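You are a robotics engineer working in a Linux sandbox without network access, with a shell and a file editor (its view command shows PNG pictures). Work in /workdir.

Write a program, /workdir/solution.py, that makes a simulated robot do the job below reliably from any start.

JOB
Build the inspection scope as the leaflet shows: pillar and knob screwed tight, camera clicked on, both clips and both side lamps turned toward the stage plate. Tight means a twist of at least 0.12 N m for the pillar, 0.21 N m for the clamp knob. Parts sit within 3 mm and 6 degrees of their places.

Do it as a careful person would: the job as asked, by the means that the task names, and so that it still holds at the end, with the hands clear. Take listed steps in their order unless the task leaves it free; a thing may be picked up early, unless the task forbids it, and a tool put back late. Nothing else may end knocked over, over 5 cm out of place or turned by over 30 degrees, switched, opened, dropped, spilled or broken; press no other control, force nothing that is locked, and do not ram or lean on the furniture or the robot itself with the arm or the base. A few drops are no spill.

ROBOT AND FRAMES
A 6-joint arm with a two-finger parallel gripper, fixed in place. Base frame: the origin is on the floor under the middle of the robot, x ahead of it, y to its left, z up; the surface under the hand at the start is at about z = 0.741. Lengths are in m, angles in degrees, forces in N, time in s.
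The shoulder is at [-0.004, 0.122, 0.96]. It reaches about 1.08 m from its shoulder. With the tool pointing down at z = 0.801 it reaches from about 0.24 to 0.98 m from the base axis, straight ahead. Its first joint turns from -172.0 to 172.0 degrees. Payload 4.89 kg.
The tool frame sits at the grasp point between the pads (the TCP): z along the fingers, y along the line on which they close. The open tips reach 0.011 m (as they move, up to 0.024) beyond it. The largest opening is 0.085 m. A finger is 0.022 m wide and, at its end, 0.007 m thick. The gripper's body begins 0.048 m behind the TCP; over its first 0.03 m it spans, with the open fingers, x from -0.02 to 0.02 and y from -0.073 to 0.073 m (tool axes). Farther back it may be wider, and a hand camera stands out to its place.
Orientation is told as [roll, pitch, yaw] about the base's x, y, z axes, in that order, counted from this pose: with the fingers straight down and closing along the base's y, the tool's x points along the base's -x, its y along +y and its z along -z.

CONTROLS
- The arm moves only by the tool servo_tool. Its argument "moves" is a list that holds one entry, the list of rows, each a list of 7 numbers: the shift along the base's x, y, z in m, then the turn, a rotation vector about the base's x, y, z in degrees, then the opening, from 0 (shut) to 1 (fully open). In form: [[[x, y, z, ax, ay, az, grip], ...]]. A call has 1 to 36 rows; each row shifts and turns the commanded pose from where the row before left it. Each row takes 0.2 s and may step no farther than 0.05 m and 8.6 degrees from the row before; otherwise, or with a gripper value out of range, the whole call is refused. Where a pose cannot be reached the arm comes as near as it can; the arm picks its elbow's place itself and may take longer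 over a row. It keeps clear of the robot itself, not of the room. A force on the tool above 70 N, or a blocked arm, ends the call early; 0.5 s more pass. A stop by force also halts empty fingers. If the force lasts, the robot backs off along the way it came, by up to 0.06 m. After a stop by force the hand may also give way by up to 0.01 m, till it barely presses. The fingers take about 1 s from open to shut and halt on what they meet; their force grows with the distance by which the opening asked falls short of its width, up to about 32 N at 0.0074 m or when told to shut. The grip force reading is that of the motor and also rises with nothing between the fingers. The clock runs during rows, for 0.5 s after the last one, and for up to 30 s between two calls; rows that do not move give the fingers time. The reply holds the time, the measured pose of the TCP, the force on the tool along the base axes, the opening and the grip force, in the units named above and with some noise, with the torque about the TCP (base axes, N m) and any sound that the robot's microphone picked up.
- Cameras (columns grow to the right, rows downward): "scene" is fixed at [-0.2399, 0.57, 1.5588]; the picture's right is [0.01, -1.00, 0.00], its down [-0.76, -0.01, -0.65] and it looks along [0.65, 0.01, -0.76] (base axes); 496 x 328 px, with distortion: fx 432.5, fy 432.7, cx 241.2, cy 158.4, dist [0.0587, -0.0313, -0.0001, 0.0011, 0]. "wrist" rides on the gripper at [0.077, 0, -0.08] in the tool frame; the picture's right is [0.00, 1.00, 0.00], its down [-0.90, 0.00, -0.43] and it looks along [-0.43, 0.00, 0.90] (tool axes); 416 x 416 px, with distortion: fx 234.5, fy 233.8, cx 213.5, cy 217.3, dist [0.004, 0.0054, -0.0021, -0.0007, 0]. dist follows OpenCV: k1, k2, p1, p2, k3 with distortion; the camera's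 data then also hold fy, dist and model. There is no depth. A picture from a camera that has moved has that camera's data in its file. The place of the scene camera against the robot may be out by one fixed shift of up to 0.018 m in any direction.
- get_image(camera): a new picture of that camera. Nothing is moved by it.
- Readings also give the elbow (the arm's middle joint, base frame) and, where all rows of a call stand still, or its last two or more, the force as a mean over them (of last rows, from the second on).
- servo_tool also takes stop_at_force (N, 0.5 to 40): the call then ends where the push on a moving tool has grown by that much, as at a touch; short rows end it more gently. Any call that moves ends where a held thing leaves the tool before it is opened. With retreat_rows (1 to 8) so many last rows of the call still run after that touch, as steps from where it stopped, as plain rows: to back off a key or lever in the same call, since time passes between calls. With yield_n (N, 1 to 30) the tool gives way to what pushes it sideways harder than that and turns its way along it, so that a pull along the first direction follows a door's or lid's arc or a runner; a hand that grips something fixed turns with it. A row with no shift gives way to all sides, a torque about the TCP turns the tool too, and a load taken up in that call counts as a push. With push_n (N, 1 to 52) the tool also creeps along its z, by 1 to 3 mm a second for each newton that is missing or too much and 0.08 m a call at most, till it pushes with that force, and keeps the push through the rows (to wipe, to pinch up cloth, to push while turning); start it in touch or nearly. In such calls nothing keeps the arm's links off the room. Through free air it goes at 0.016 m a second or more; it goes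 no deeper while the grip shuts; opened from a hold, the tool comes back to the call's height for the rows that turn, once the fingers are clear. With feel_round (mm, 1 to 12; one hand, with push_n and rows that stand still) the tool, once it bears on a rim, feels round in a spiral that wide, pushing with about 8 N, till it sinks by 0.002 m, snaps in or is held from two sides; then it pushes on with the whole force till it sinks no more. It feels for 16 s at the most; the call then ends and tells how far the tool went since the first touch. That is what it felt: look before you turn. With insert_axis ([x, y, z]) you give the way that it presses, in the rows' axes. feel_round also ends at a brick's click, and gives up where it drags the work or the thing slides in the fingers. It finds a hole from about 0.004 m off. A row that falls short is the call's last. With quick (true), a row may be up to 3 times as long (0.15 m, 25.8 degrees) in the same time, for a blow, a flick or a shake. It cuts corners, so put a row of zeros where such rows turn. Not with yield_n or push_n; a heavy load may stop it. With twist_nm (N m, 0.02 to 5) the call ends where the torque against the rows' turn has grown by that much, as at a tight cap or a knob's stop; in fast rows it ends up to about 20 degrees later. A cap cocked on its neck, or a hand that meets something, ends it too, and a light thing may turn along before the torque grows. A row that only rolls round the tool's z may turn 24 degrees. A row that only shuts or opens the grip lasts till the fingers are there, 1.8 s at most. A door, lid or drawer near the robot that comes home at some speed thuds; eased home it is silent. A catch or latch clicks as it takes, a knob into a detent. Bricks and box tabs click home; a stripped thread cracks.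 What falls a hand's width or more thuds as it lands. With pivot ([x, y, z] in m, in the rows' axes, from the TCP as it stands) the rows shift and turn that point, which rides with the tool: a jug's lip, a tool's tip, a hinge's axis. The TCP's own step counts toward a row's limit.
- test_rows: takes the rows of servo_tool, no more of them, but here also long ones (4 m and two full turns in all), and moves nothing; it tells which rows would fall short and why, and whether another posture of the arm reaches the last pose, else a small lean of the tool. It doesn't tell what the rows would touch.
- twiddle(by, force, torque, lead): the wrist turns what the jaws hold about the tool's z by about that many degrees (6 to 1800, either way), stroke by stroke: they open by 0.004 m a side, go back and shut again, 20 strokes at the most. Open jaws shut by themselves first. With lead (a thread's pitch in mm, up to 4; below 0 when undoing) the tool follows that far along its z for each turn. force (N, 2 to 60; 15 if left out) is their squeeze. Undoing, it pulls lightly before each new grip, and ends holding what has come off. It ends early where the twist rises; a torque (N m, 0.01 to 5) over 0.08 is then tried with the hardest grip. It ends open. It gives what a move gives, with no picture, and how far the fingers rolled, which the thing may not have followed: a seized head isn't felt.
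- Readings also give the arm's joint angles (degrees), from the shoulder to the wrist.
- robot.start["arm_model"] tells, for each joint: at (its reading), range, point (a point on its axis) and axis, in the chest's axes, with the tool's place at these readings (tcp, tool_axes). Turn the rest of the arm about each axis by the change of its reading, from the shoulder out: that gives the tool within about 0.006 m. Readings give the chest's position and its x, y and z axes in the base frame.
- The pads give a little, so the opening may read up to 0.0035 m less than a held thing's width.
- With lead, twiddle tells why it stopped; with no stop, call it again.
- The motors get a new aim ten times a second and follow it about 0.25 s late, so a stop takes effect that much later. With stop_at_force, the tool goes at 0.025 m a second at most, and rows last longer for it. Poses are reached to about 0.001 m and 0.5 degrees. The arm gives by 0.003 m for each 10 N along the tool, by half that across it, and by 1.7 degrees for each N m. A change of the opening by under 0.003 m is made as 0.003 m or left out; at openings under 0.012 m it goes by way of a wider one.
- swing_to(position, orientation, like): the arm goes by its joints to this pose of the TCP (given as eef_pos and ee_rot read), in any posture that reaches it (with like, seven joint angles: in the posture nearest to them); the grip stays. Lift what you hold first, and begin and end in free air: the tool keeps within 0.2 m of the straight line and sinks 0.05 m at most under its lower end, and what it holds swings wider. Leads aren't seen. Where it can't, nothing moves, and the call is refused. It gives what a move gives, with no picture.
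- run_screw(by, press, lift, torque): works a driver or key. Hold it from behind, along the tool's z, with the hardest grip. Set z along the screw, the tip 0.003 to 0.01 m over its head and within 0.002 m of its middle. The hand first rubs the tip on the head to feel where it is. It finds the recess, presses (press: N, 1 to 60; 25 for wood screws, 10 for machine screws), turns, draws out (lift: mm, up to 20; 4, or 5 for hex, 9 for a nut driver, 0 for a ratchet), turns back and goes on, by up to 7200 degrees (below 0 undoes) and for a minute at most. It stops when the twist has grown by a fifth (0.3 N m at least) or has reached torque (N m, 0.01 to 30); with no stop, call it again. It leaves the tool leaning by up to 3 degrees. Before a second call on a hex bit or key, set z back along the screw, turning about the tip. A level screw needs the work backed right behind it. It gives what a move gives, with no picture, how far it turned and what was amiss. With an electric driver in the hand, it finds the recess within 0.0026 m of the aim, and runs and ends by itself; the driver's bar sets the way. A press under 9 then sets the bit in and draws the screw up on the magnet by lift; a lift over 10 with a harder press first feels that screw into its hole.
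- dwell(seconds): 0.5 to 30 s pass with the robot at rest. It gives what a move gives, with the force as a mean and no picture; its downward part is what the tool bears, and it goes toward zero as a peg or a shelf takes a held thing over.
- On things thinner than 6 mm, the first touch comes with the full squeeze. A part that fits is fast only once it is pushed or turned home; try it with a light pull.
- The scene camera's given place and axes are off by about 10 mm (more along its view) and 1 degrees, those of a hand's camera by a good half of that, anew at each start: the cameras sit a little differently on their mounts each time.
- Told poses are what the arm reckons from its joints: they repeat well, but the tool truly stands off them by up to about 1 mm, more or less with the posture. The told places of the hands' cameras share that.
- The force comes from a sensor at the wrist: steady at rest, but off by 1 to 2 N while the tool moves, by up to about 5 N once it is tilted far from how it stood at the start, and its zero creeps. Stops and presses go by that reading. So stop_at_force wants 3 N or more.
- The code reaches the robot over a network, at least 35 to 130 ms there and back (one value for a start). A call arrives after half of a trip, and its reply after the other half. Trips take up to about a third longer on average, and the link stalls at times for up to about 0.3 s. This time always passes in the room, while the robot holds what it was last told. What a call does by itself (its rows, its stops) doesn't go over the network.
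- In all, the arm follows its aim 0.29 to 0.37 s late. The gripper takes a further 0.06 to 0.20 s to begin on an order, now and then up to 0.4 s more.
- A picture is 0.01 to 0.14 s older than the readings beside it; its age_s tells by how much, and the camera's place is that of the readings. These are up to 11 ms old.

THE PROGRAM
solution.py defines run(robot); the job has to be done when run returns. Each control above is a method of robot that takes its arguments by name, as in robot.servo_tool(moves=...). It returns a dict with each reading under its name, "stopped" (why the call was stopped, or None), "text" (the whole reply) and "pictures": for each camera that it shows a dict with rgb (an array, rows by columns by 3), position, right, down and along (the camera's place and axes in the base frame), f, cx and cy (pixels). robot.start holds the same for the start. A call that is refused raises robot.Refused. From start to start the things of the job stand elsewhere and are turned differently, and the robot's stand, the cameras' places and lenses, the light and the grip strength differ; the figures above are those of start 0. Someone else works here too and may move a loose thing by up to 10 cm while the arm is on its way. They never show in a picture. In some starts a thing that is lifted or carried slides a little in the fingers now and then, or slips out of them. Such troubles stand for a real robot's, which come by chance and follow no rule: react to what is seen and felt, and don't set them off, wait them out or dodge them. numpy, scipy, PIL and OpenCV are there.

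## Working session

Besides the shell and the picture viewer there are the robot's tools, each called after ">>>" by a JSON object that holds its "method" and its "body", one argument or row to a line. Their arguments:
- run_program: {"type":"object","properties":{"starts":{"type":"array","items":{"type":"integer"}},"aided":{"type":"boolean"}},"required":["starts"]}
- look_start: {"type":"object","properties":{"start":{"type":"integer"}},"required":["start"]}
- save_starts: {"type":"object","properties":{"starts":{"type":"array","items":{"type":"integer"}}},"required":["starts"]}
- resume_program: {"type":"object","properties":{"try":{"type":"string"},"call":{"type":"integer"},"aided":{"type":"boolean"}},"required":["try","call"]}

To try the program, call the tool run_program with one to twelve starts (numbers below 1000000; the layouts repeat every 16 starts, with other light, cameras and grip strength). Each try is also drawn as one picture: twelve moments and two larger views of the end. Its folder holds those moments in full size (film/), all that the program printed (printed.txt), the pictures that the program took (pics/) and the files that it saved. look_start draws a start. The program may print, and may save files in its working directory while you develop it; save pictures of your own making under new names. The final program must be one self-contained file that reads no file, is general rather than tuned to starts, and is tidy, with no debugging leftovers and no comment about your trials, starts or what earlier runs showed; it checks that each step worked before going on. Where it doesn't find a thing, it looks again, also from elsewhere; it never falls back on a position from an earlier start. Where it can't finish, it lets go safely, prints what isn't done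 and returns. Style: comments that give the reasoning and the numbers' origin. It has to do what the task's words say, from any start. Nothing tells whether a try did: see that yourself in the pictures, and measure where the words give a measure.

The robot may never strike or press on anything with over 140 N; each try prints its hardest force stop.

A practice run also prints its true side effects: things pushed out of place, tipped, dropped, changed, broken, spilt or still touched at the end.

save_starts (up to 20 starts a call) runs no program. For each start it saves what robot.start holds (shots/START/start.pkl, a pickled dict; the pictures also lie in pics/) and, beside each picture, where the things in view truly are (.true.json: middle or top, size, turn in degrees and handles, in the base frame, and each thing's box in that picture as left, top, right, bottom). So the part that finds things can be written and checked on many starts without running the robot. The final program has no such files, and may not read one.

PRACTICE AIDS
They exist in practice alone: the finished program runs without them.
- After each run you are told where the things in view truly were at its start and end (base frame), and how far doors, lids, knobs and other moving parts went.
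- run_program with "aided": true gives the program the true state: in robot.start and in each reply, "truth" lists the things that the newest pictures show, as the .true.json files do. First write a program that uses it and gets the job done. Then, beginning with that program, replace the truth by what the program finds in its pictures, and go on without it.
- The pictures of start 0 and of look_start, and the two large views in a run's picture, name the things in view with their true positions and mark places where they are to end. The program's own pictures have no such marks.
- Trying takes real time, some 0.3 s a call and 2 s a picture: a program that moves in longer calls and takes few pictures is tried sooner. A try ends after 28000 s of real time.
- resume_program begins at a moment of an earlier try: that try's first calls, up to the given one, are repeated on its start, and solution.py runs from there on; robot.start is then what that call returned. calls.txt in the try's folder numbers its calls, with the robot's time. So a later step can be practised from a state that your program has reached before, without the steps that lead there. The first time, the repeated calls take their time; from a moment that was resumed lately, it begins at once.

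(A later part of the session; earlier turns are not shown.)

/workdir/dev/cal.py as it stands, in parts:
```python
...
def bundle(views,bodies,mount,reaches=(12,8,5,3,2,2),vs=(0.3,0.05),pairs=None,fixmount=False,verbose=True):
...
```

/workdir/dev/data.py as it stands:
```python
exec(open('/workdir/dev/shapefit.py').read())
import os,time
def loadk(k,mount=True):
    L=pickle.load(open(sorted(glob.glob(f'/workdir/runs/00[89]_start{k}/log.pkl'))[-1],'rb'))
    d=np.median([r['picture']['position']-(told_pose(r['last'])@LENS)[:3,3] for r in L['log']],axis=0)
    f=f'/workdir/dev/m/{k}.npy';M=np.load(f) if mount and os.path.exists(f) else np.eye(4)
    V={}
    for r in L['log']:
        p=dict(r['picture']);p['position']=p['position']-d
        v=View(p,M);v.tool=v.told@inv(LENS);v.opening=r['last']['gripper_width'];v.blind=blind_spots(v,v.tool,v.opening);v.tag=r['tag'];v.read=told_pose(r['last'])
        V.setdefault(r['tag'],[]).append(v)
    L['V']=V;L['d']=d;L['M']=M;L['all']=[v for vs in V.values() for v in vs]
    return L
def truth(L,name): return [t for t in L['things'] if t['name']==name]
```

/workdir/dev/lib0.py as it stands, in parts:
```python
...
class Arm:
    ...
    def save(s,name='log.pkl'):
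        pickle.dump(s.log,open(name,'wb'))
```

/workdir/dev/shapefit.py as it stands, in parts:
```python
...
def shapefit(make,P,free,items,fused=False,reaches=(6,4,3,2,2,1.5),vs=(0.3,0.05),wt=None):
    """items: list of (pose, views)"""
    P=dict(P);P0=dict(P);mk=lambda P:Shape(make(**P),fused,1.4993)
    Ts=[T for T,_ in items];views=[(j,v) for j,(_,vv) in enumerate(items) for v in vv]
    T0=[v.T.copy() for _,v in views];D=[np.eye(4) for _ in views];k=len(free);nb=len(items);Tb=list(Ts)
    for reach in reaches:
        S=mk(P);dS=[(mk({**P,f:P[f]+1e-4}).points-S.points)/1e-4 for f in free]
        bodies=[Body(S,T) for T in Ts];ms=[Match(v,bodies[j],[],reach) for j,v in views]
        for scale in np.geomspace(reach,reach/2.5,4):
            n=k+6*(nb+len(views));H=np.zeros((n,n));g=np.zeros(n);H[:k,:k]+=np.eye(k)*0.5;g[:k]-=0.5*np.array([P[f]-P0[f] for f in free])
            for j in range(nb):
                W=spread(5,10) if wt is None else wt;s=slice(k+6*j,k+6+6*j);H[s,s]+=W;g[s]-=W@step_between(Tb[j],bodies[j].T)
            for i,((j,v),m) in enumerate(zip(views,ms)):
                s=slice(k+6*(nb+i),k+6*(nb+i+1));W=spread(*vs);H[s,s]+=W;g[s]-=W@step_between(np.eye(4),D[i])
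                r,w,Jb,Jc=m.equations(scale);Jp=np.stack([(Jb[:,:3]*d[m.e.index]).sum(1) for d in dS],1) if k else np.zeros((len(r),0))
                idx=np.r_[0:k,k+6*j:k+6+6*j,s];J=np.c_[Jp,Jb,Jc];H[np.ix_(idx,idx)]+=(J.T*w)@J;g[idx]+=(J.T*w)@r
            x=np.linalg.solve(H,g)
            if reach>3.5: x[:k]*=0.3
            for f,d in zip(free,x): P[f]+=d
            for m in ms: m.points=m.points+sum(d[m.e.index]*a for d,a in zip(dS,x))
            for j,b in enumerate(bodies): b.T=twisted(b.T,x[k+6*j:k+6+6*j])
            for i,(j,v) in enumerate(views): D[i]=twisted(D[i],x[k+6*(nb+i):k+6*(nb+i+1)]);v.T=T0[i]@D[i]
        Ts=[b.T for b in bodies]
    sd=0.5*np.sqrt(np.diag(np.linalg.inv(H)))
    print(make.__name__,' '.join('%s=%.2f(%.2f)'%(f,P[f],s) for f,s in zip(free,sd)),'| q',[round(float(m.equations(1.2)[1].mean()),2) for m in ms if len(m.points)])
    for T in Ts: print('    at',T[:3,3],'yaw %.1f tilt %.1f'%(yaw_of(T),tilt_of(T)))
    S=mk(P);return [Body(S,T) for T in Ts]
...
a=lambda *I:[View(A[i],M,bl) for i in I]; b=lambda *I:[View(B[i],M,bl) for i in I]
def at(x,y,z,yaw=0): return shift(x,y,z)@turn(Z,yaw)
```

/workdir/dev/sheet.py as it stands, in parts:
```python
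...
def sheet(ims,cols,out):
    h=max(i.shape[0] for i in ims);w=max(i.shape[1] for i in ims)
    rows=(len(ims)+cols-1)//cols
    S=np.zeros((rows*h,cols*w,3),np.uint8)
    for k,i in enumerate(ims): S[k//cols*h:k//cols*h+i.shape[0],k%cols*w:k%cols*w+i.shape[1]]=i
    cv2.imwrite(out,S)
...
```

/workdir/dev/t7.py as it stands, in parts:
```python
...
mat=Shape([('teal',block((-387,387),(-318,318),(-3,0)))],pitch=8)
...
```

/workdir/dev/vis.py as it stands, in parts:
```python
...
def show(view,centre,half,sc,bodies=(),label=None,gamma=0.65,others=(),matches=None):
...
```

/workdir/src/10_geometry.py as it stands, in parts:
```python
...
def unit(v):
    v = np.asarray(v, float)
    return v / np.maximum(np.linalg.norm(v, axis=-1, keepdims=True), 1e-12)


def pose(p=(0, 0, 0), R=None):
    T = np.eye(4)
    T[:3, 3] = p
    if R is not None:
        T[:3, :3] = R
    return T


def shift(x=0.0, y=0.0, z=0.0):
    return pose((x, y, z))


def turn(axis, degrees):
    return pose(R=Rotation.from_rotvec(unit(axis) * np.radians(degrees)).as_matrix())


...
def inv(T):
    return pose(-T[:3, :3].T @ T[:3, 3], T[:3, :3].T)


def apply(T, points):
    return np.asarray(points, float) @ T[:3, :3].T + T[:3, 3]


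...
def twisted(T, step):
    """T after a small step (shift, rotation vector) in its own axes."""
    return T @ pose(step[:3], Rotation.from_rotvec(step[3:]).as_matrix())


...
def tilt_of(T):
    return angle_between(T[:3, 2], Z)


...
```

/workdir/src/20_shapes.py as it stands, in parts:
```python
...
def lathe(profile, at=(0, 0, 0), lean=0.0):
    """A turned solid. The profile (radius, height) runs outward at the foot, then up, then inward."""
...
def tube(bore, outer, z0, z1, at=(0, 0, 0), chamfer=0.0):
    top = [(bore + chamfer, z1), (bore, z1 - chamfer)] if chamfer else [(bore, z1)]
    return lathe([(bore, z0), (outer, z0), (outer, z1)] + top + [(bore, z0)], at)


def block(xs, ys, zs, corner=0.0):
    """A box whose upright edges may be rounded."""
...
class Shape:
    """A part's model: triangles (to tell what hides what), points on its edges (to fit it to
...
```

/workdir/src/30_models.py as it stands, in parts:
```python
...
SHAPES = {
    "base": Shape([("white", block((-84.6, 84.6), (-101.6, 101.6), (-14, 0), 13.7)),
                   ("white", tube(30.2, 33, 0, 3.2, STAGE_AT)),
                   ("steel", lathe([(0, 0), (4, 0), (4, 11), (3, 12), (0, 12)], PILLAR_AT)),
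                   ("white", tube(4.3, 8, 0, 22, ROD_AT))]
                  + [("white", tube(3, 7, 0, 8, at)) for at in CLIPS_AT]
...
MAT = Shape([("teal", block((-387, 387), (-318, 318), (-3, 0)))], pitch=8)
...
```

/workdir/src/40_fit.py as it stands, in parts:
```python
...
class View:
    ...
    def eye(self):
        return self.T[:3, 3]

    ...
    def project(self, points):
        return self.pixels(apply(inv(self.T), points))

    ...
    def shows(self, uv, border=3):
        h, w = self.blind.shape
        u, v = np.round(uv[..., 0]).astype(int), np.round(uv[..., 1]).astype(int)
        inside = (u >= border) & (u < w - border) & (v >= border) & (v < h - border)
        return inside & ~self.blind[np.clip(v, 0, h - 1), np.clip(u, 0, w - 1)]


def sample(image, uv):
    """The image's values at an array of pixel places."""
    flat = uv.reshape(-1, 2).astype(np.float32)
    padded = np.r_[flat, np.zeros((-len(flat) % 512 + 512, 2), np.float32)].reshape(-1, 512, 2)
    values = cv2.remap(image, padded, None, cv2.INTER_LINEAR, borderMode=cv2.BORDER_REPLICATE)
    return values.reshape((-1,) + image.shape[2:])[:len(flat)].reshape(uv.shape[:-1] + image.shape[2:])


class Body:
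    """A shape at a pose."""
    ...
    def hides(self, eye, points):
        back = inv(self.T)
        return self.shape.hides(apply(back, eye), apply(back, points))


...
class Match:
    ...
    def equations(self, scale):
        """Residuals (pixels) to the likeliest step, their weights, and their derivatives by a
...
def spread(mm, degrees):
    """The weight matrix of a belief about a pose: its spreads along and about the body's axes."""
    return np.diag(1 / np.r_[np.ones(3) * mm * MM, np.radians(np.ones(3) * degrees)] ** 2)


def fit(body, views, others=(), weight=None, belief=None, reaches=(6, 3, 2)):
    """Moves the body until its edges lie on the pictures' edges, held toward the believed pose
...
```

View /workdir/v/a.png

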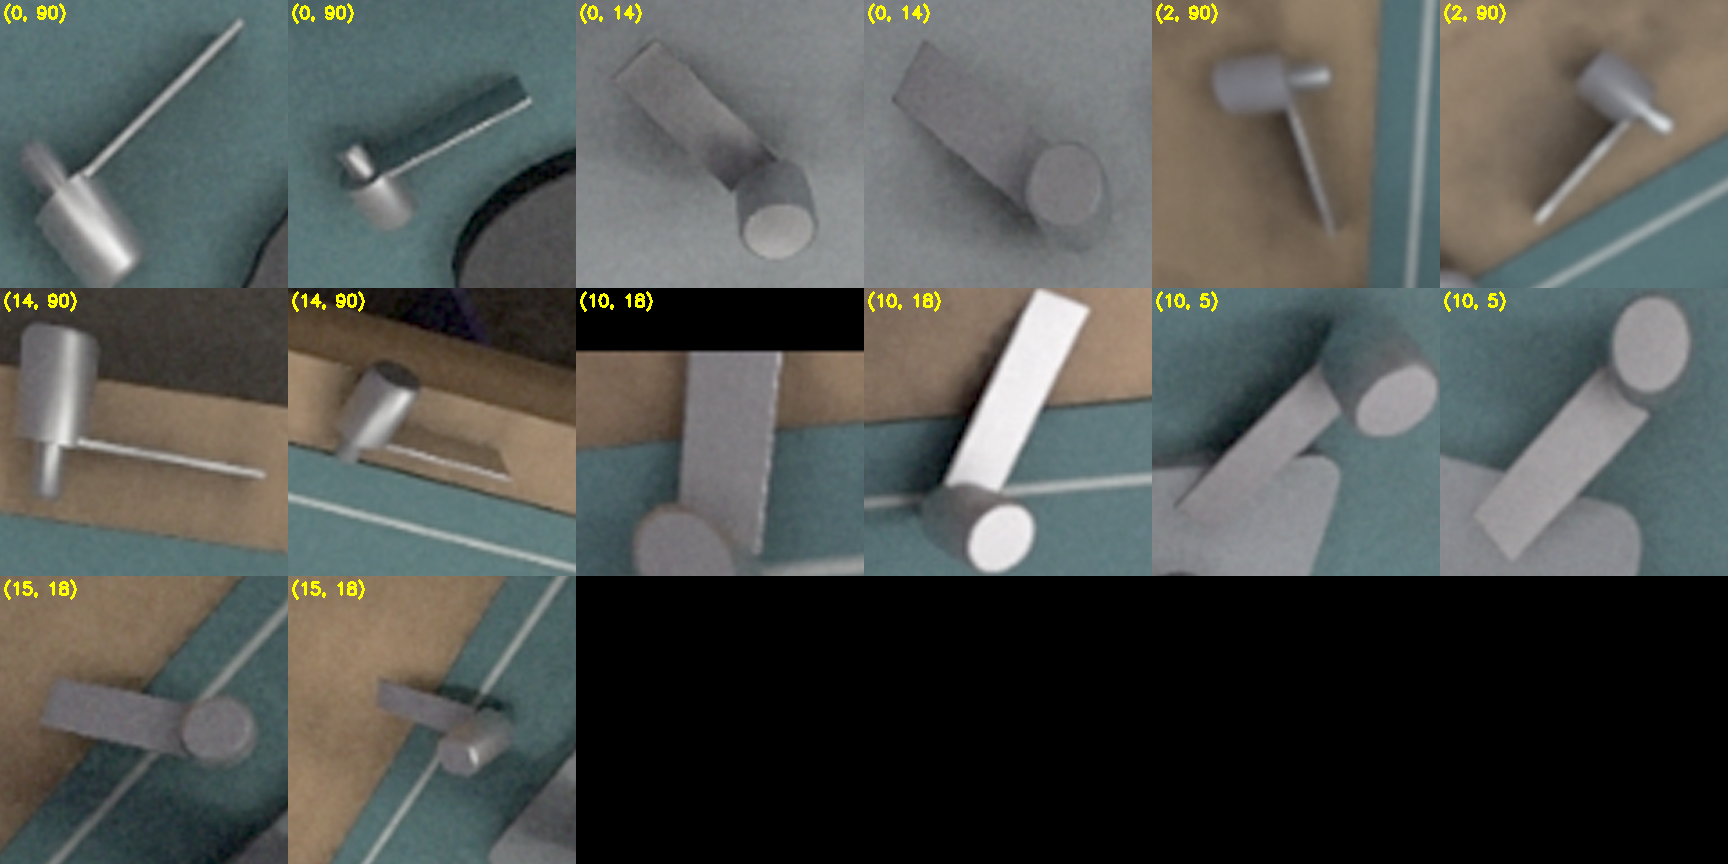

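```bash
cd /workdir; python - <<'E'
exec(open('/workdir/dev/data.py').read())
L=loadk(6,False);t=truth(L,'scope base')[0];V=L['V']['base']+L['V']['survey']
bd=Body(SHAPES['base'],at(*t['centre'][:2],.756,t['yaw']));M=bundle(V,[bd],twisted(np.eye(4),np.r_[-.0048,-.0055,-.01,np.radians([-.65,-.22,-.34])]),reaches=(3,2,2),vs=(.2,.05),verbose=False);np.save('dev/m/6.npy',M);print(fmt(M),bd.T[:3,3])
E
cat > dev/t12.py <<'E'
exec(open('/workdir/dev/data.py').read())
NAMES={'scope base':'base','stage plate':'plate','stage clip':'clip','side lamp':'lamp','guide rod':'rod','top washer':'washer','zoom lens':'lens','camera adapter':'adapter','clamp knob':'knob','video camera':'camera'}
st={}
def feat(c):
    c=c+4;return np.c_[np.log(c.mean(1)),np.log(c[:,1]/c[:,0]),np.log(c[:,2]/c[:,1])]
for k in range(16):
    L=loadk(k);V=L['V']['survey'];mat=Body(MAT,L['mat']);q=fit(mat,V,weight=spread((30,30,.5),(.1,.1,3)),reaches=(20,12,6,3,2))
    B=[]
    for t in L['things']:
        n=NAMES.get(t['name'],t['name'])
        if n not in SHAPES or t['tilt']>3: continue
        S=SHAPES[n];T=at(*t['centre'],t['yaw'])@pose(-S.middle);b=Body(S,T,n);fit(b,V,weight=spread(1,1),reaches=(2,2));B.append(b)
    base=[b for b in B if b.name=='base'][0]
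    def cols(P,N,b=None):
        o=[]
        for v in V:
            uv=v.project(P);ok=v.shows(uv)&((unit(v.eye-P)*N).sum(1)>0.35)
            for c in B: ok[ok]=~c.hides(v.eye,P[ok])
            o.append(sample(v.smooth,uv[ok]))
        return np.concatenate(o)
    g=np.stack(np.meshgrid(np.arange(-.35,.1,.01),np.arange(-.29,.05,.01),[0]),-1).reshape(-1,3)
    ref=np.median(feat(cols(apply(mat.T,g),g*0+Z)),0)
    w=np.median(feat(cols(apply(base.T,base.shape.skin[::9]),base.shape.skin_normals[::9]@base.T[:3,:3].T)),0)
    pil=[b for b in B if b.name=='pillar'][0]
    print(k,'mat q %.2f'%q,fmt(inv(L['mat'])@mat.T)[[0,1,2,5]],'z %.4f'%(base.T[2,3]-mat.T[2,3]),'ref',ref.round(2),'white-ref',(w-ref).round(2),'base',apply(inv(mat.T),base.T[:3,3])[:2].round(3),'pillar',apply(inv(mat.T),pil.T[:3,3])[:2].round(3))
    np.save(f'dev/m/mat{k}.npy',mat.T)
    st.setdefault('mat',[]).append(feat(cols(apply(mat.T,g),g*0+Z))-ref)
    g2=np.stack(np.meshgrid(np.arange(.395,.46,.005),np.arange(-.32,.2,.01),[-.003]),-1).reshape(-1,3)
    st.setdefault('wood',[]).append(feat(cols(apply(mat.T,g2),g2*0+Z))-ref)
    g2=np.stack(np.meshgrid(np.arange(-.19,0,.005),np.arange(-.2,0,.01),[0]),-1).reshape(-1,3)
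    st.setdefault('tray',[]).append(feat(cols(apply(at(*pil.T[:3,3],truth(L,'pillar')[0]['yaw']),g2),g2*0+Z))-ref)
    for b in B:
        S=b.shape
        for c in set(S.colours):
            i=S.colours[S.skin_solid]==c
            st.setdefault(b.name+':'+c,[]).append(feat(cols(apply(b.T,S.skin[i][::3]),S.skin_normals[i][::3]@b.T[:3,:3].T))-ref)
for n,x in st.items():
    x=np.concatenate(x);print('%-20s'%n,*np.percentile(x,[5,25,50,75,95],axis=0).T.round(2))
E
python dev/t12.py
```

```text
[-4.89 -5.59 -9.9  -0.65 -0.23 -0.34] [0.5334 0.5386 0.7555]
0 mat q 0.53 [ 0.   -8.69 -4.38 -0.02] z 0.0181 ref [4.42 0.35 0.02] white-ref [ 0.71 -0.36 -0.06] base [-0.025 -0.072] pillar [ 0.317 -0.035]
1 mat q 0.56 [-25.   -11.32   0.3   -0.96] z 0.0130 ref [4.57 0.29 0.01] white-ref [ 0.67 -0.36 -0.06] base [-0.    -0.064] pillar [ 0.32  -0.002]
2 mat q 0.25 [-0.19  0.72 -0.95  1.9 ] z 0.0140 ref [4.61 0.4  0.05] white-ref [ 0.62 -0.36 -0.06] base [-0.023 -0.078] pillar [ 0.315 -0.034]
3 mat q 0.57 [ -7.39 -12.19   1.27   0.03] z 0.0120 ref [ 4.53  0.31 -0.01] white-ref [ 0.68 -0.35 -0.05] base [-0.013 -0.068] pillar [ 0.348 -0.015]
4 mat q 0.54 [-6.24 -5.54  1.79 -0.93] z 0.0120 ref [4.61 0.34 0.03] white-ref [ 0.64 -0.36 -0.06] base [ 0.013 -0.072] pillar [ 0.352 -0.002]
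5 mat q 0.55 [ 4.54 12.41 -4.46 -0.21] z 0.0181 ref [4.55 0.35 0.04] white-ref [ 0.64 -0.36 -0.06] base [-0.059 -0.112] pillar [ 0.337 -0.03 ]
6 mat q 0.55 [-16.28  -7.02  -3.98  -0.02] z 0.0172 ref [4.51 0.32 0.02] white-ref [ 0.61 -0.36 -0.06] base [-0.007 -0.125] pillar [ 0.318 -0.037]
7 mat q 0.60 [-22.24  -6.84   1.5    0.04] z 0.0119 ref [4.54 0.38 0.04] white-ref [ 0.66 -0.37 -0.06] base [-0.017 -0.048] pillar [ 0.319 -0.002]
8 mat q 0.44 [11.88 -3.85 -3.44 -0.27] z 0.0164 ref [ 4.54  0.32 -0.  ] white-ref [ 0.64 -0.36 -0.06] base [ 0.018 -0.095] pillar [ 0.349 -0.034]
9 mat q 0.42 [ -2.34 -23.39  -0.75  -0.72] z 0.0143 ref [ 4.45  0.32 -0.01] white-ref [ 0.68 -0.36 -0.06] base [-0.014 -0.101] pillar [ 0.328 -0.02 ]
10 mat q 0.57 [-16.58  -1.8   -1.66  -0.07] z 0.0151 ref [4.5  0.33 0.04] white-ref [ 0.67 -0.36 -0.06] base [ 0.001 -0.097] pillar [ 0.319 -0.037]
11 mat q 0.59 [-1.09  0.68  0.25  1.02] z 0.0129 ref [4.5  0.36 0.03] white-ref [ 0.63 -0.36 -0.06] base [-0.002 -0.066] pillar [ 0.32  -0.002]
12 mat q 0.52 [ 3.26 11.5  -5.11  0.01] z 0.0181 ref [ 4.66  0.33 -0.  ] white-ref [ 0.65 -0.36 -0.06] base [-0.009 -0.033] pillar [ 0.323 -0.035]
13 mat q 0.58 [ 3.03  2.36 -2.23 -1.01] z 0.0155 ref [4.51 0.38 0.05] white-ref [ 0.61 -0.37 -0.06] base [ 0.   -0.11] pillar [ 0.319 -0.035]
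14 mat q 0.54 [-1.86 12.33 -5.23 -1.01] z 0.0187 ref [4.36 0.36 0.01] white-ref [ 0.63 -0.37 -0.06] base [ 0.    -0.106] pillar [ 0.325 -0.02 ]
15 mat q 0.55 [-14.92  15.68  -3.76  -0.1 ] z 0.0168 ref [ 4.39  0.36 -0.  ] white-ref [ 0.68 -0.36 -0.06] base [-0.024 -0.144] pillar [ 0.317 -0.035]
mat                  [-0.37 -0.1   0.    0.07  0.15] [-0.08 -0.01  0.    0.01  0.02] [-0.02 -0.01  0.    0.    0.01]
wood                 [-0.47 -0.17 -0.05  0.04  0.14] [-0.62 -0.61 -0.6  -0.59 -0.22] [-0.34 -0.33 -0.32 -0.31 -0.01]
tray                 [-0.23  0.09  0.2   0.27  0.36] [-0.33 -0.32 -0.31 -0.31 -0.3 ] [-0.01 -0.    0.    0.01  0.02]
base:steel           [-0.01  0.21  0.33  0.52  0.68] [-0.38 -0.37 -0.36 -0.36 -0.35] [-0.05 -0.05 -0.04 -0.03 -0.02]
base:black           [-1.71 -1.12 -0.77 -0.34  0.19] [-0.4  -0.37 -0.36 -0.35 -0.31] [-0.08 -0.06 -0.04 -0.02  0.01]
base:white           [-0.04  0.56  0.65  0.71  0.78] [-0.37 -0.37 -0.36 -0.36 -0.3 ] [-0.07 -0.06 -0.06 -0.05 -0.04]
plate:black          [-1.04 -0.63 -0.54 -0.45 -0.33] [-0.37 -0.36 -0.35 -0.32 -0.1 ] [-0.03 -0.01 -0.01  0.    0.02]
rod:steel            [-0.41 -0.28 -0.2  -0.13 -0.02] [-0.36 -0.31 -0.29 -0.26 -0.2 ] [-0.03 -0.01  0.    0.01  0.02]
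long sleeve:black    [-2.36 -1.49 -1.24 -1.04 -0.57] [-0.39 -0.34 -0.3  -0.21 -0.04] [-0.05 -0.    0.02  0.04  0.08]
short sleeve:black   [-2.5  -1.68 -1.33 -1.   -0.52] [-0.39 -0.33 -0.28 -0.17 -0.01] [-0.05 -0.01  0.01  0.04  0.08]
ring lamp:white      [-0.56  0.02  0.53  0.65  0.76] [-0.5  -0.4  -0.36 -0.31 -0.21] [-0.56 -0.17 -0.06 -0.05 -0.04]
lens arm:blue        [-1.37 -0.91 -0.26  0.1   0.22] [-0.02  0.14  0.24  0.46  0.64] [0.17 0.26 0.3  0.34 0.41]
washer:steel         [-0.39 -0.06  0.06  0.14  0.39] [-0.38 -0.37 -0.36 -0.35 -0.32] [-0.02  0.    0.01  0.02  0.04]
lens:black           [-1.8  -1.53 -1.26 -0.92 -0.48] [-0.69 -0.36 -0.3  -0.21 -0.08] [-0.05 -0.02  0.    0.03  0.08]
lens:steel           [-1.81 -1.02 -0.5   0.38  0.82] [-0.41 -0.36 -0.35 -0.29 -0.13] [-0.06 -0.03 -0.02 -0.    0.04]
adapter:brass        [-1.15 -0.8  -0.52 -0.32  0.35] [-0.68 -0.63 -0.56 -0.39 -0.16] [-1.38 -1.12 -1.   -0.75 -0.3 ]
pillar:steel         [-0.43 -0.32 -0.24 -0.15  0.02] [-0.45 -0.36 -0.31 -0.3  -0.23] [-0.08 -0.02  0.    0.01  0.03]
knob:blue            [-0.91 -0.41 -0.17 -0.07  0.14] [-0.07  0.09  0.22  0.29  0.42] [0.19 0.26 0.31 0.34 0.36]Traceback (most recent call last):
  File "/workdir/dev/t12.py", line 38, in <module>
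    x=np.concatenate(x);print('%-20s'%n,*np.percentile(x,[5,25,50,75,95],axis=0).T.round(2))
                                         ~~~~~~~~~~~~~^^^^^^^^^^^^^^^^^^^^^^^^^^
    return _quantile_unchecked(
        a, q, axis, out, overwrite_input, method, keepdims, weights)
    return _ureduce(a,
                    func=_quantile_ureduce_func,
    ...<5 lines>...
                    overwrite_input=overwrite_input,
                    method=method)
    r = func(a, **kwargs)
    result = _quantile(arr,
                       quantiles=q,
    ...<2 lines>...
                       out=out,
                       weights=wgt)
    slices_having_nans = np.isnan(arr[-1, ...])
                                  ~~~^^^^^^^^^
IndexError: index -1 is out of bounds for axis 0 with size 0
```

```bash
cd /workdir; cat > dev/t13.py <<'E'
exec(open('/workdir/dev/data.py').read())
def tray(w,d,cr,cx1,cx2,cy,ly,cb,co,ch,lb,lo,lh,rx,ry,ro,rh,px,wx,wy,sr):
    return ([('tray',block((-w,w),(-d,d),(-5,0),cr))]+[('tray',tube(cb,co,0,ch,(x,cy,0))) for x in (cx1,cx2)]
      +[('tray',tube(lb,lo,0,lh,(x,ly,0))) for x in (cx1,cx2)]+[('tray',tube(4.3,ro,0,rh,(rx,ry,0)))]
      +[('s',lathe([(0,0),(4,0),(4,132),(0,132)],(rx,ry,0))),('s',lathe([(0,0),(10,0),(10,128),(3,128),(3,148),(0,148)],(px,ry,0))),('s',tube(3.8,15,7,13,(wx,wy,0))),('t',lathe([(0,0),(sr,0),(sr,7),(0,7)],(wx,wy,0)))])
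P=dict(w=122.5,d=135,cr=8,cx1=-102.5,cx2=-26.5,cy=-108,ly=-53,cb=3,co=6,ch=8,lb=4.5,lo=7,lh=12,rx=24,ry=100.4,ro=7,rh=20,px=87.7,wx=88.4,wy=-109.6,sr=8)
items=[]
for k in (0,12,15,10,7,13):
    L=loadk(k);t=truth(L,'pillar')[0];T=at(*t['centre'][:2],.747,t['yaw'])@shift(-.0877,-.1004)
    items.append((T,[v for v in L['all'] if np.linalg.norm(v.eye-T[:3,3])<0.42 and v.tag!='fingers']))
B=shapefit(tray,P,[p for p in P if p not in('sr','px','ry')],items,reaches=(5,4,3,2,2,1.5),wt=spread(1,1),vs=(.15,.03))
ims=[]
for b,(T,V) in zip(B,items):
    for c in ((-.064,-.08,0),(.088,-.11,.008),(.055,.1,0.01)):
        c=apply(b.T,c);vs=[v for v in V if v.shows(v.project(c[None]),45)[0]]
        if vs: v=min(vs,key=lambda v:np.linalg.norm(v.eye-c));ims.append(show(v,c,75,2.6,[b]))
sheet(ims[:10],5,'v/a.png')
E
python dev/t13.py
```

```text
Traceback (most recent call last):
  File "/workdir/dev/t13.py", line 11, in <module>
    B=shapefit(tray,P,[p for p in P if p not in('sr','px','ry')],items,reaches=(5,4,3,2,2,1.5),wt=spread(1,1),vs=(.15,.03))
  File "<string>", line 8, in shapefit
ValueError: operands could not be broadcast together with shapes (10936,3) (10632,3) 
```

View /workdir/v/a.png

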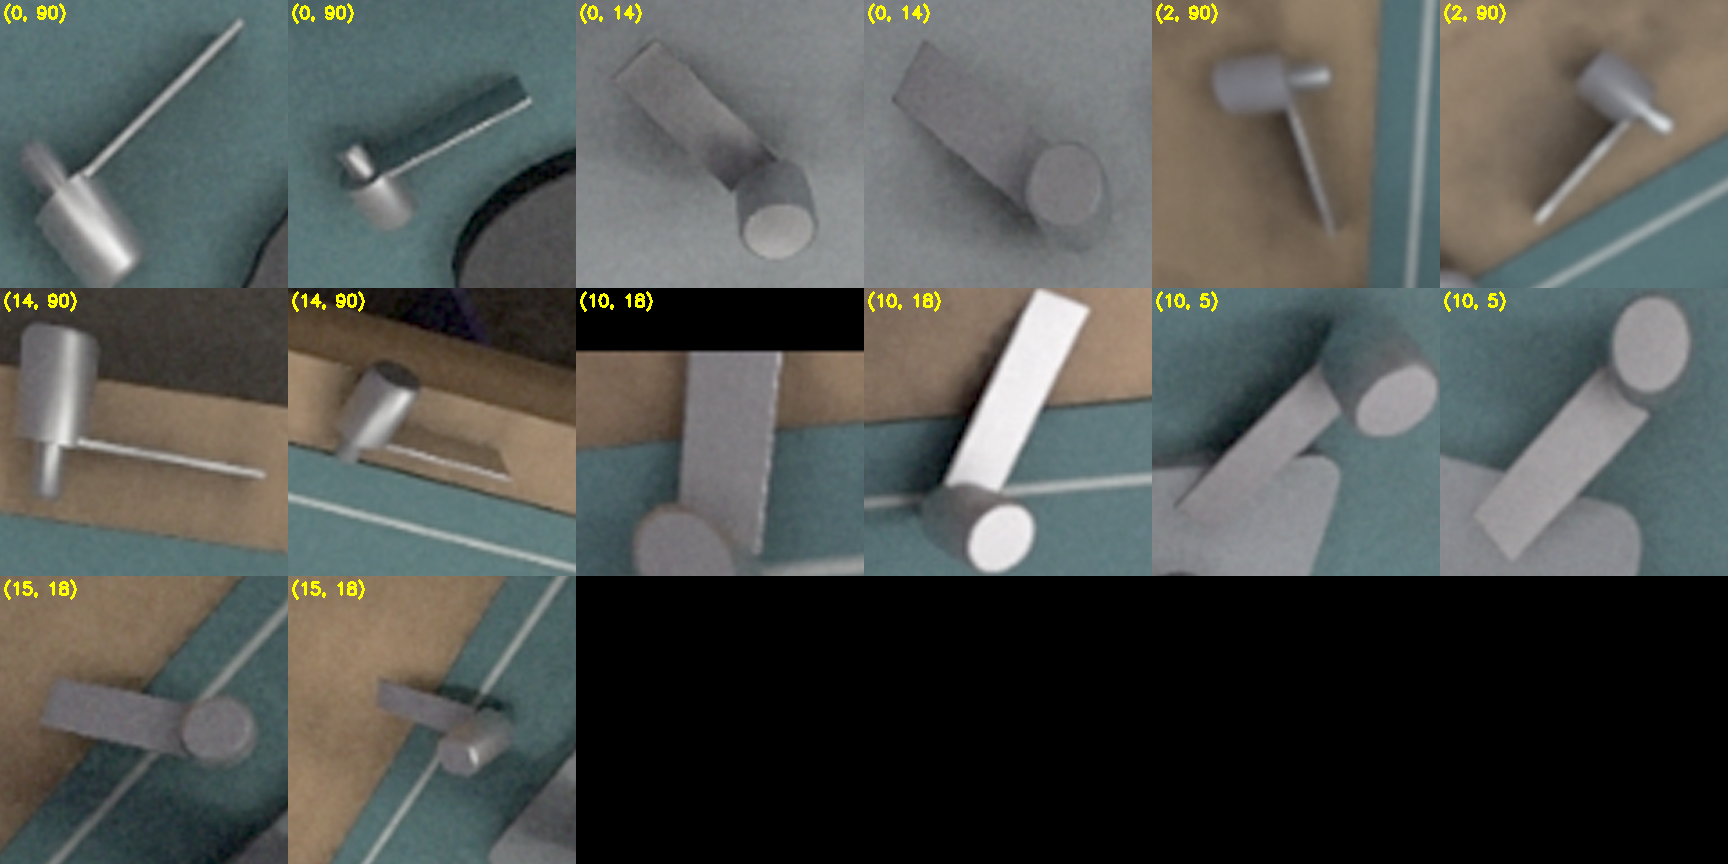

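```bash
cd /workdir; sed -i 's/co=6,/co=6.37,/' dev/t13.py; python dev/t13.py
```

```text
tray w=121.78(0.01) d=134.84(0.01) cr=6.03(0.05) cx1=-100.41(0.03) cx2=-23.93(0.02) cy=-109.04(0.02) ly=-50.84(0.02) cb=2.69(0.02) co=5.93(0.01) ch=8.93(0.03) lb=4.34(0.03) lo=5.61(0.01) lh=13.74(0.03) rx=24.08(0.01) ro=7.29(0.02) rh=22.44(0.04) wx=88.12(0.01) wy=-109.00(0.02) | q [0.71, 0.68, 0.67, 0.65, 0.56, 0.6, 0.52, 0.44, 0.71, 0.67, 0.62, 0.84, 0.58, 0.64, 0.53, 0.66, 0.74, 0.66, 0.6, 0.66, 0.63, 0.68, 0.65, 0.67, 0.68, 0.57, 0.75, 0.78, 0.51, 0.72, 0.78, 0.65, 0.66, 0.57, 0.69, 0.57, 0.76, 0.67, 0.71, 0.69, 0.69, 0.69, 0.66, 0.95, 0.69, 0.54, 0.65, 0.54, 0.48, 0.61, 0.56, 0.7, 0.69, 0.73, 0.67, 0.68, 0.63, 0.74, 0.96, 0.6, 0.72, 0.67, 0.67, 0.62, 0.63, 0.58, 0.57, 0.53, 0.93, 0.46, 0.72, 0.55, 0.82, 0.82, 0.68, 0.73, 0.58, 0.71, 0.61, 0.61, 0.68, 0.57, 0.68, 0.65, 0.66, 0.67, 0.72, 0.51, 0.67, 0.5, 0.6, 0.38, 0.72, 0.72, 0.73, 0.73, 0.76, 0.78, 0.58, 0.63, 0.7, 0.7, 0.65, 0.93, 0.66, 0.58, 0.7, 0.56, 0.95, 0.5, 0.72, 0.68, 0.54, 0.53, 0.65, 0.68, 0.53, 0.62, 0.96, 0.51, 0.72]
    at [0.6218 0.5033 0.7468] yaw -45.0 tilt 0.0
    at [0.6924 0.4329 0.7461] yaw -45.0 tilt 0.0
    at [0.5511 0.5021 0.7463] yaw -45.0 tilt 0.0
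    at [0.6218 0.5028 0.7467] yaw -45.0 tilt 0.0
    at [ 0.6953 -0.2338  0.7465] yaw -90.0 tilt 0.1
    at [0.6215 0.4326 0.7463] yaw -45.0 tilt 0.0
```

View /workdir/v/a.png

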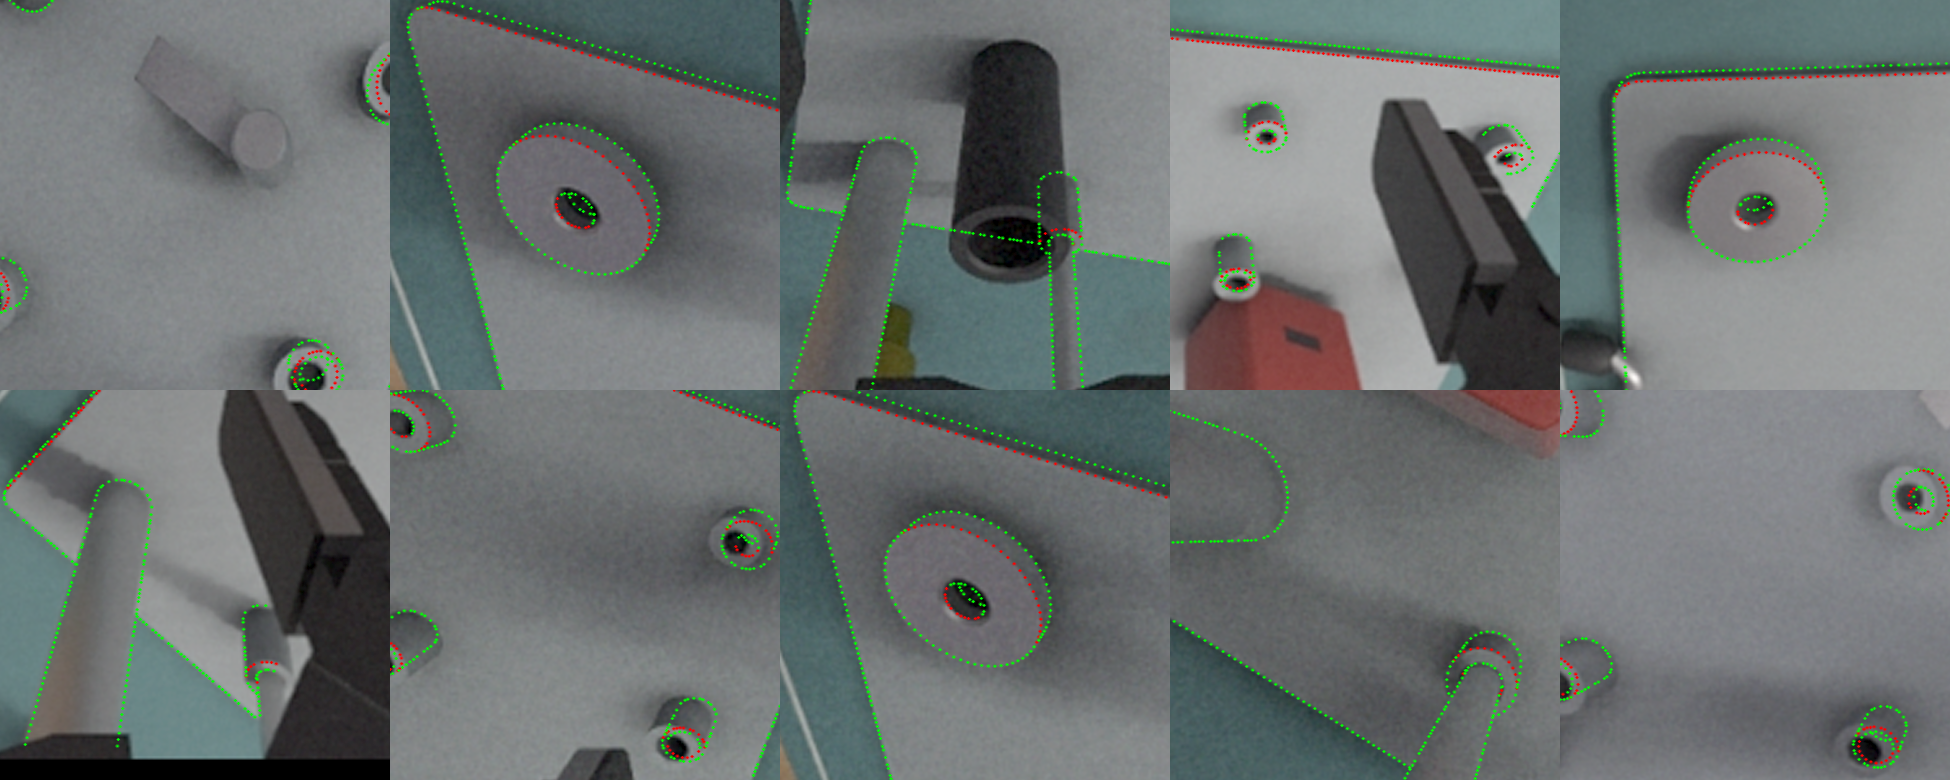

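```bash
cd /workdir; python - <<'E'
s=open('dev/t13.py').read()
s=s.replace("px,wx,wy,sr)","px,wx,wy,sr,lx1,lx2)").replace("(x,ly,0))) for x in (cx1,cx2)","(x,ly,0))) for x in (lx1,lx2)")
s=s.replace("P=dict(w=122.5,d=135,cr=8,cx1=-102.5,cx2=-26.5,cy=-108,ly=-53,cb=3,co=6.37,ch=8,lb=4.5,lo=7,lh=12","P=dict(lx1=-98,lx2=-22,w=122,d=135,cr=6,cx1=-100,cx2=-24,cy=-109,ly=-50,cb=2.7,co=6.37,ch=8,lb=4.3,lo=7.3,lh=14")
open('dev/t13.py','w').write(s)
s=open('dev/shapefit.py').read()
s=s.replace("[round(float(m.equations(1.2)[1].mean()),2) for m in ms if len(m.points)])","np.mean([float(m.equations(1.2)[1].mean()) for m in ms if len(m.points)]).round(3))")
open('dev/shapefit.py','w').write(s)
E
python dev/t13.py | head -1; cp v/a.png v/b.png
cat > dev/t14.py <<'E'
exec(open('/workdir/dev/data.py').read())
def clip(pr,pl,kr,kh,ch,lz,sl,ll,lw,lt):
    return [('steel',lathe([(0,0),(pr,0),(pr,pl),(kr,pl),(kr,kh-ch),(kr-ch,kh),(0,kh)])),('steel',apply(shift(0,0,lz)@turn(Y,sl),block((0,ll),(-lw,lw),(0,lt))))]
P=dict(pr=2.3,pl=8,kr=5.5,kh=21.8,ch=0.7,lz=9,sl=4,ll=32.2,lw=4.5,lt=0.9)
S=Shape(clip(**P));items=[]
for k in (0,2,14,10,15,12,11,13):
    L=loadk(k)
    for t in truth(L,'stage clip'):
        c=np.array(t['centre']);vs=[v for v in L['all'] if v.shows(v.project(c[None]),30)[0] and np.linalg.norm(v.eye-c)<0.27 and v.tag!='fingers']
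        best=[]
        for R in ([turn(Y,t['tilt'])] if t['tilt']<30 else [turn(X,90),turn(X,-90)]):
            for dy in (0,) if t['tilt']<30 else (0,90,180,270):
                b=Body(S,at(*c,t['yaw']+dy)@R@pose(-S.middle));best.append((fit(b,vs,weight=spread(1,2),reaches=(4,3,2)),dy,id(b),b))
        q,dy,_,b=max(best);print(k,t['tilt'],len(vs),round(q,2),dy,end='|')
        if q>0.5: items.append((b.T,vs))
B=shapefit(clip,P,list(P),items,reaches=(3,3,2,2,1.5,1.5),wt=spread(2,4),vs=(.15,.03))
ims=[]
for b,(T,V) in zip(B,items):
    for v in sorted(V,key=lambda v:np.linalg.norm(v.eye-b.middle))[:2 if tilt_of(b.T)>30 else 1]: ims.append(show(v,b.middle,40,3.6,[b]))
sheet(ims[:12],6,'v/a.png')
E
python dev/t14.py | cut -c1-400| head -4
```

```text
tray lx1=-97.89(0.02) lx2=-23.92(0.02) w=121.78(0.01) d=134.84(0.01) cr=6.03(0.05) cx1=-97.90(0.02) cx2=-23.91(0.02) cy=-109.03(0.02) ly=-49.04(0.01) cb=2.70(0.02) co=5.99(0.01) ch=9.00(0.02) lb=4.16(0.01) lo=7.43(0.01) lh=14.05(0.02) rx=24.07(0.01) ro=7.29(0.02) rh=22.44(0.04) wx=88.11(0.01) wy=-109.01(0.02) | q 0.7
0 90 2 0.53 0|0 14 5 0.59 0|2 90 8 0.4 0|2 14 2 0.64 0|14 14 3 0.61 0|14 90 3 0.56 0|10 18 3 0.65 0|10 5 4 0.55 0|15 18 3 0.65 0|15 14 3 0.65 0|12 14 5 0.63 0|12 14 2 0.67 0|11 14 4 0.61 0|11 14 2 0.69 0|13 14 2 0.69 0|13 14 3 0.65 0|clip pr=1.99(0.05) pl=6.41(0.10) kr=4.78(0.01) kh=21.34(0.10) ch=0.01(0.01) lz=8.24(0.10) sl=-0.48(0.16) ll=32.00(0.04) lw=4.53(0.01) lt=0.06(0.03) | q 0.713
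    at [0.3561 0.6044 0.7489] yaw -171.5 tilt 91.1
    at [0.5026 0.4963 0.7474] yaw -67.1 tilt 13.9
    at [0.3607 0.5047 0.7424] yaw 147.9 tilt 14.6
```

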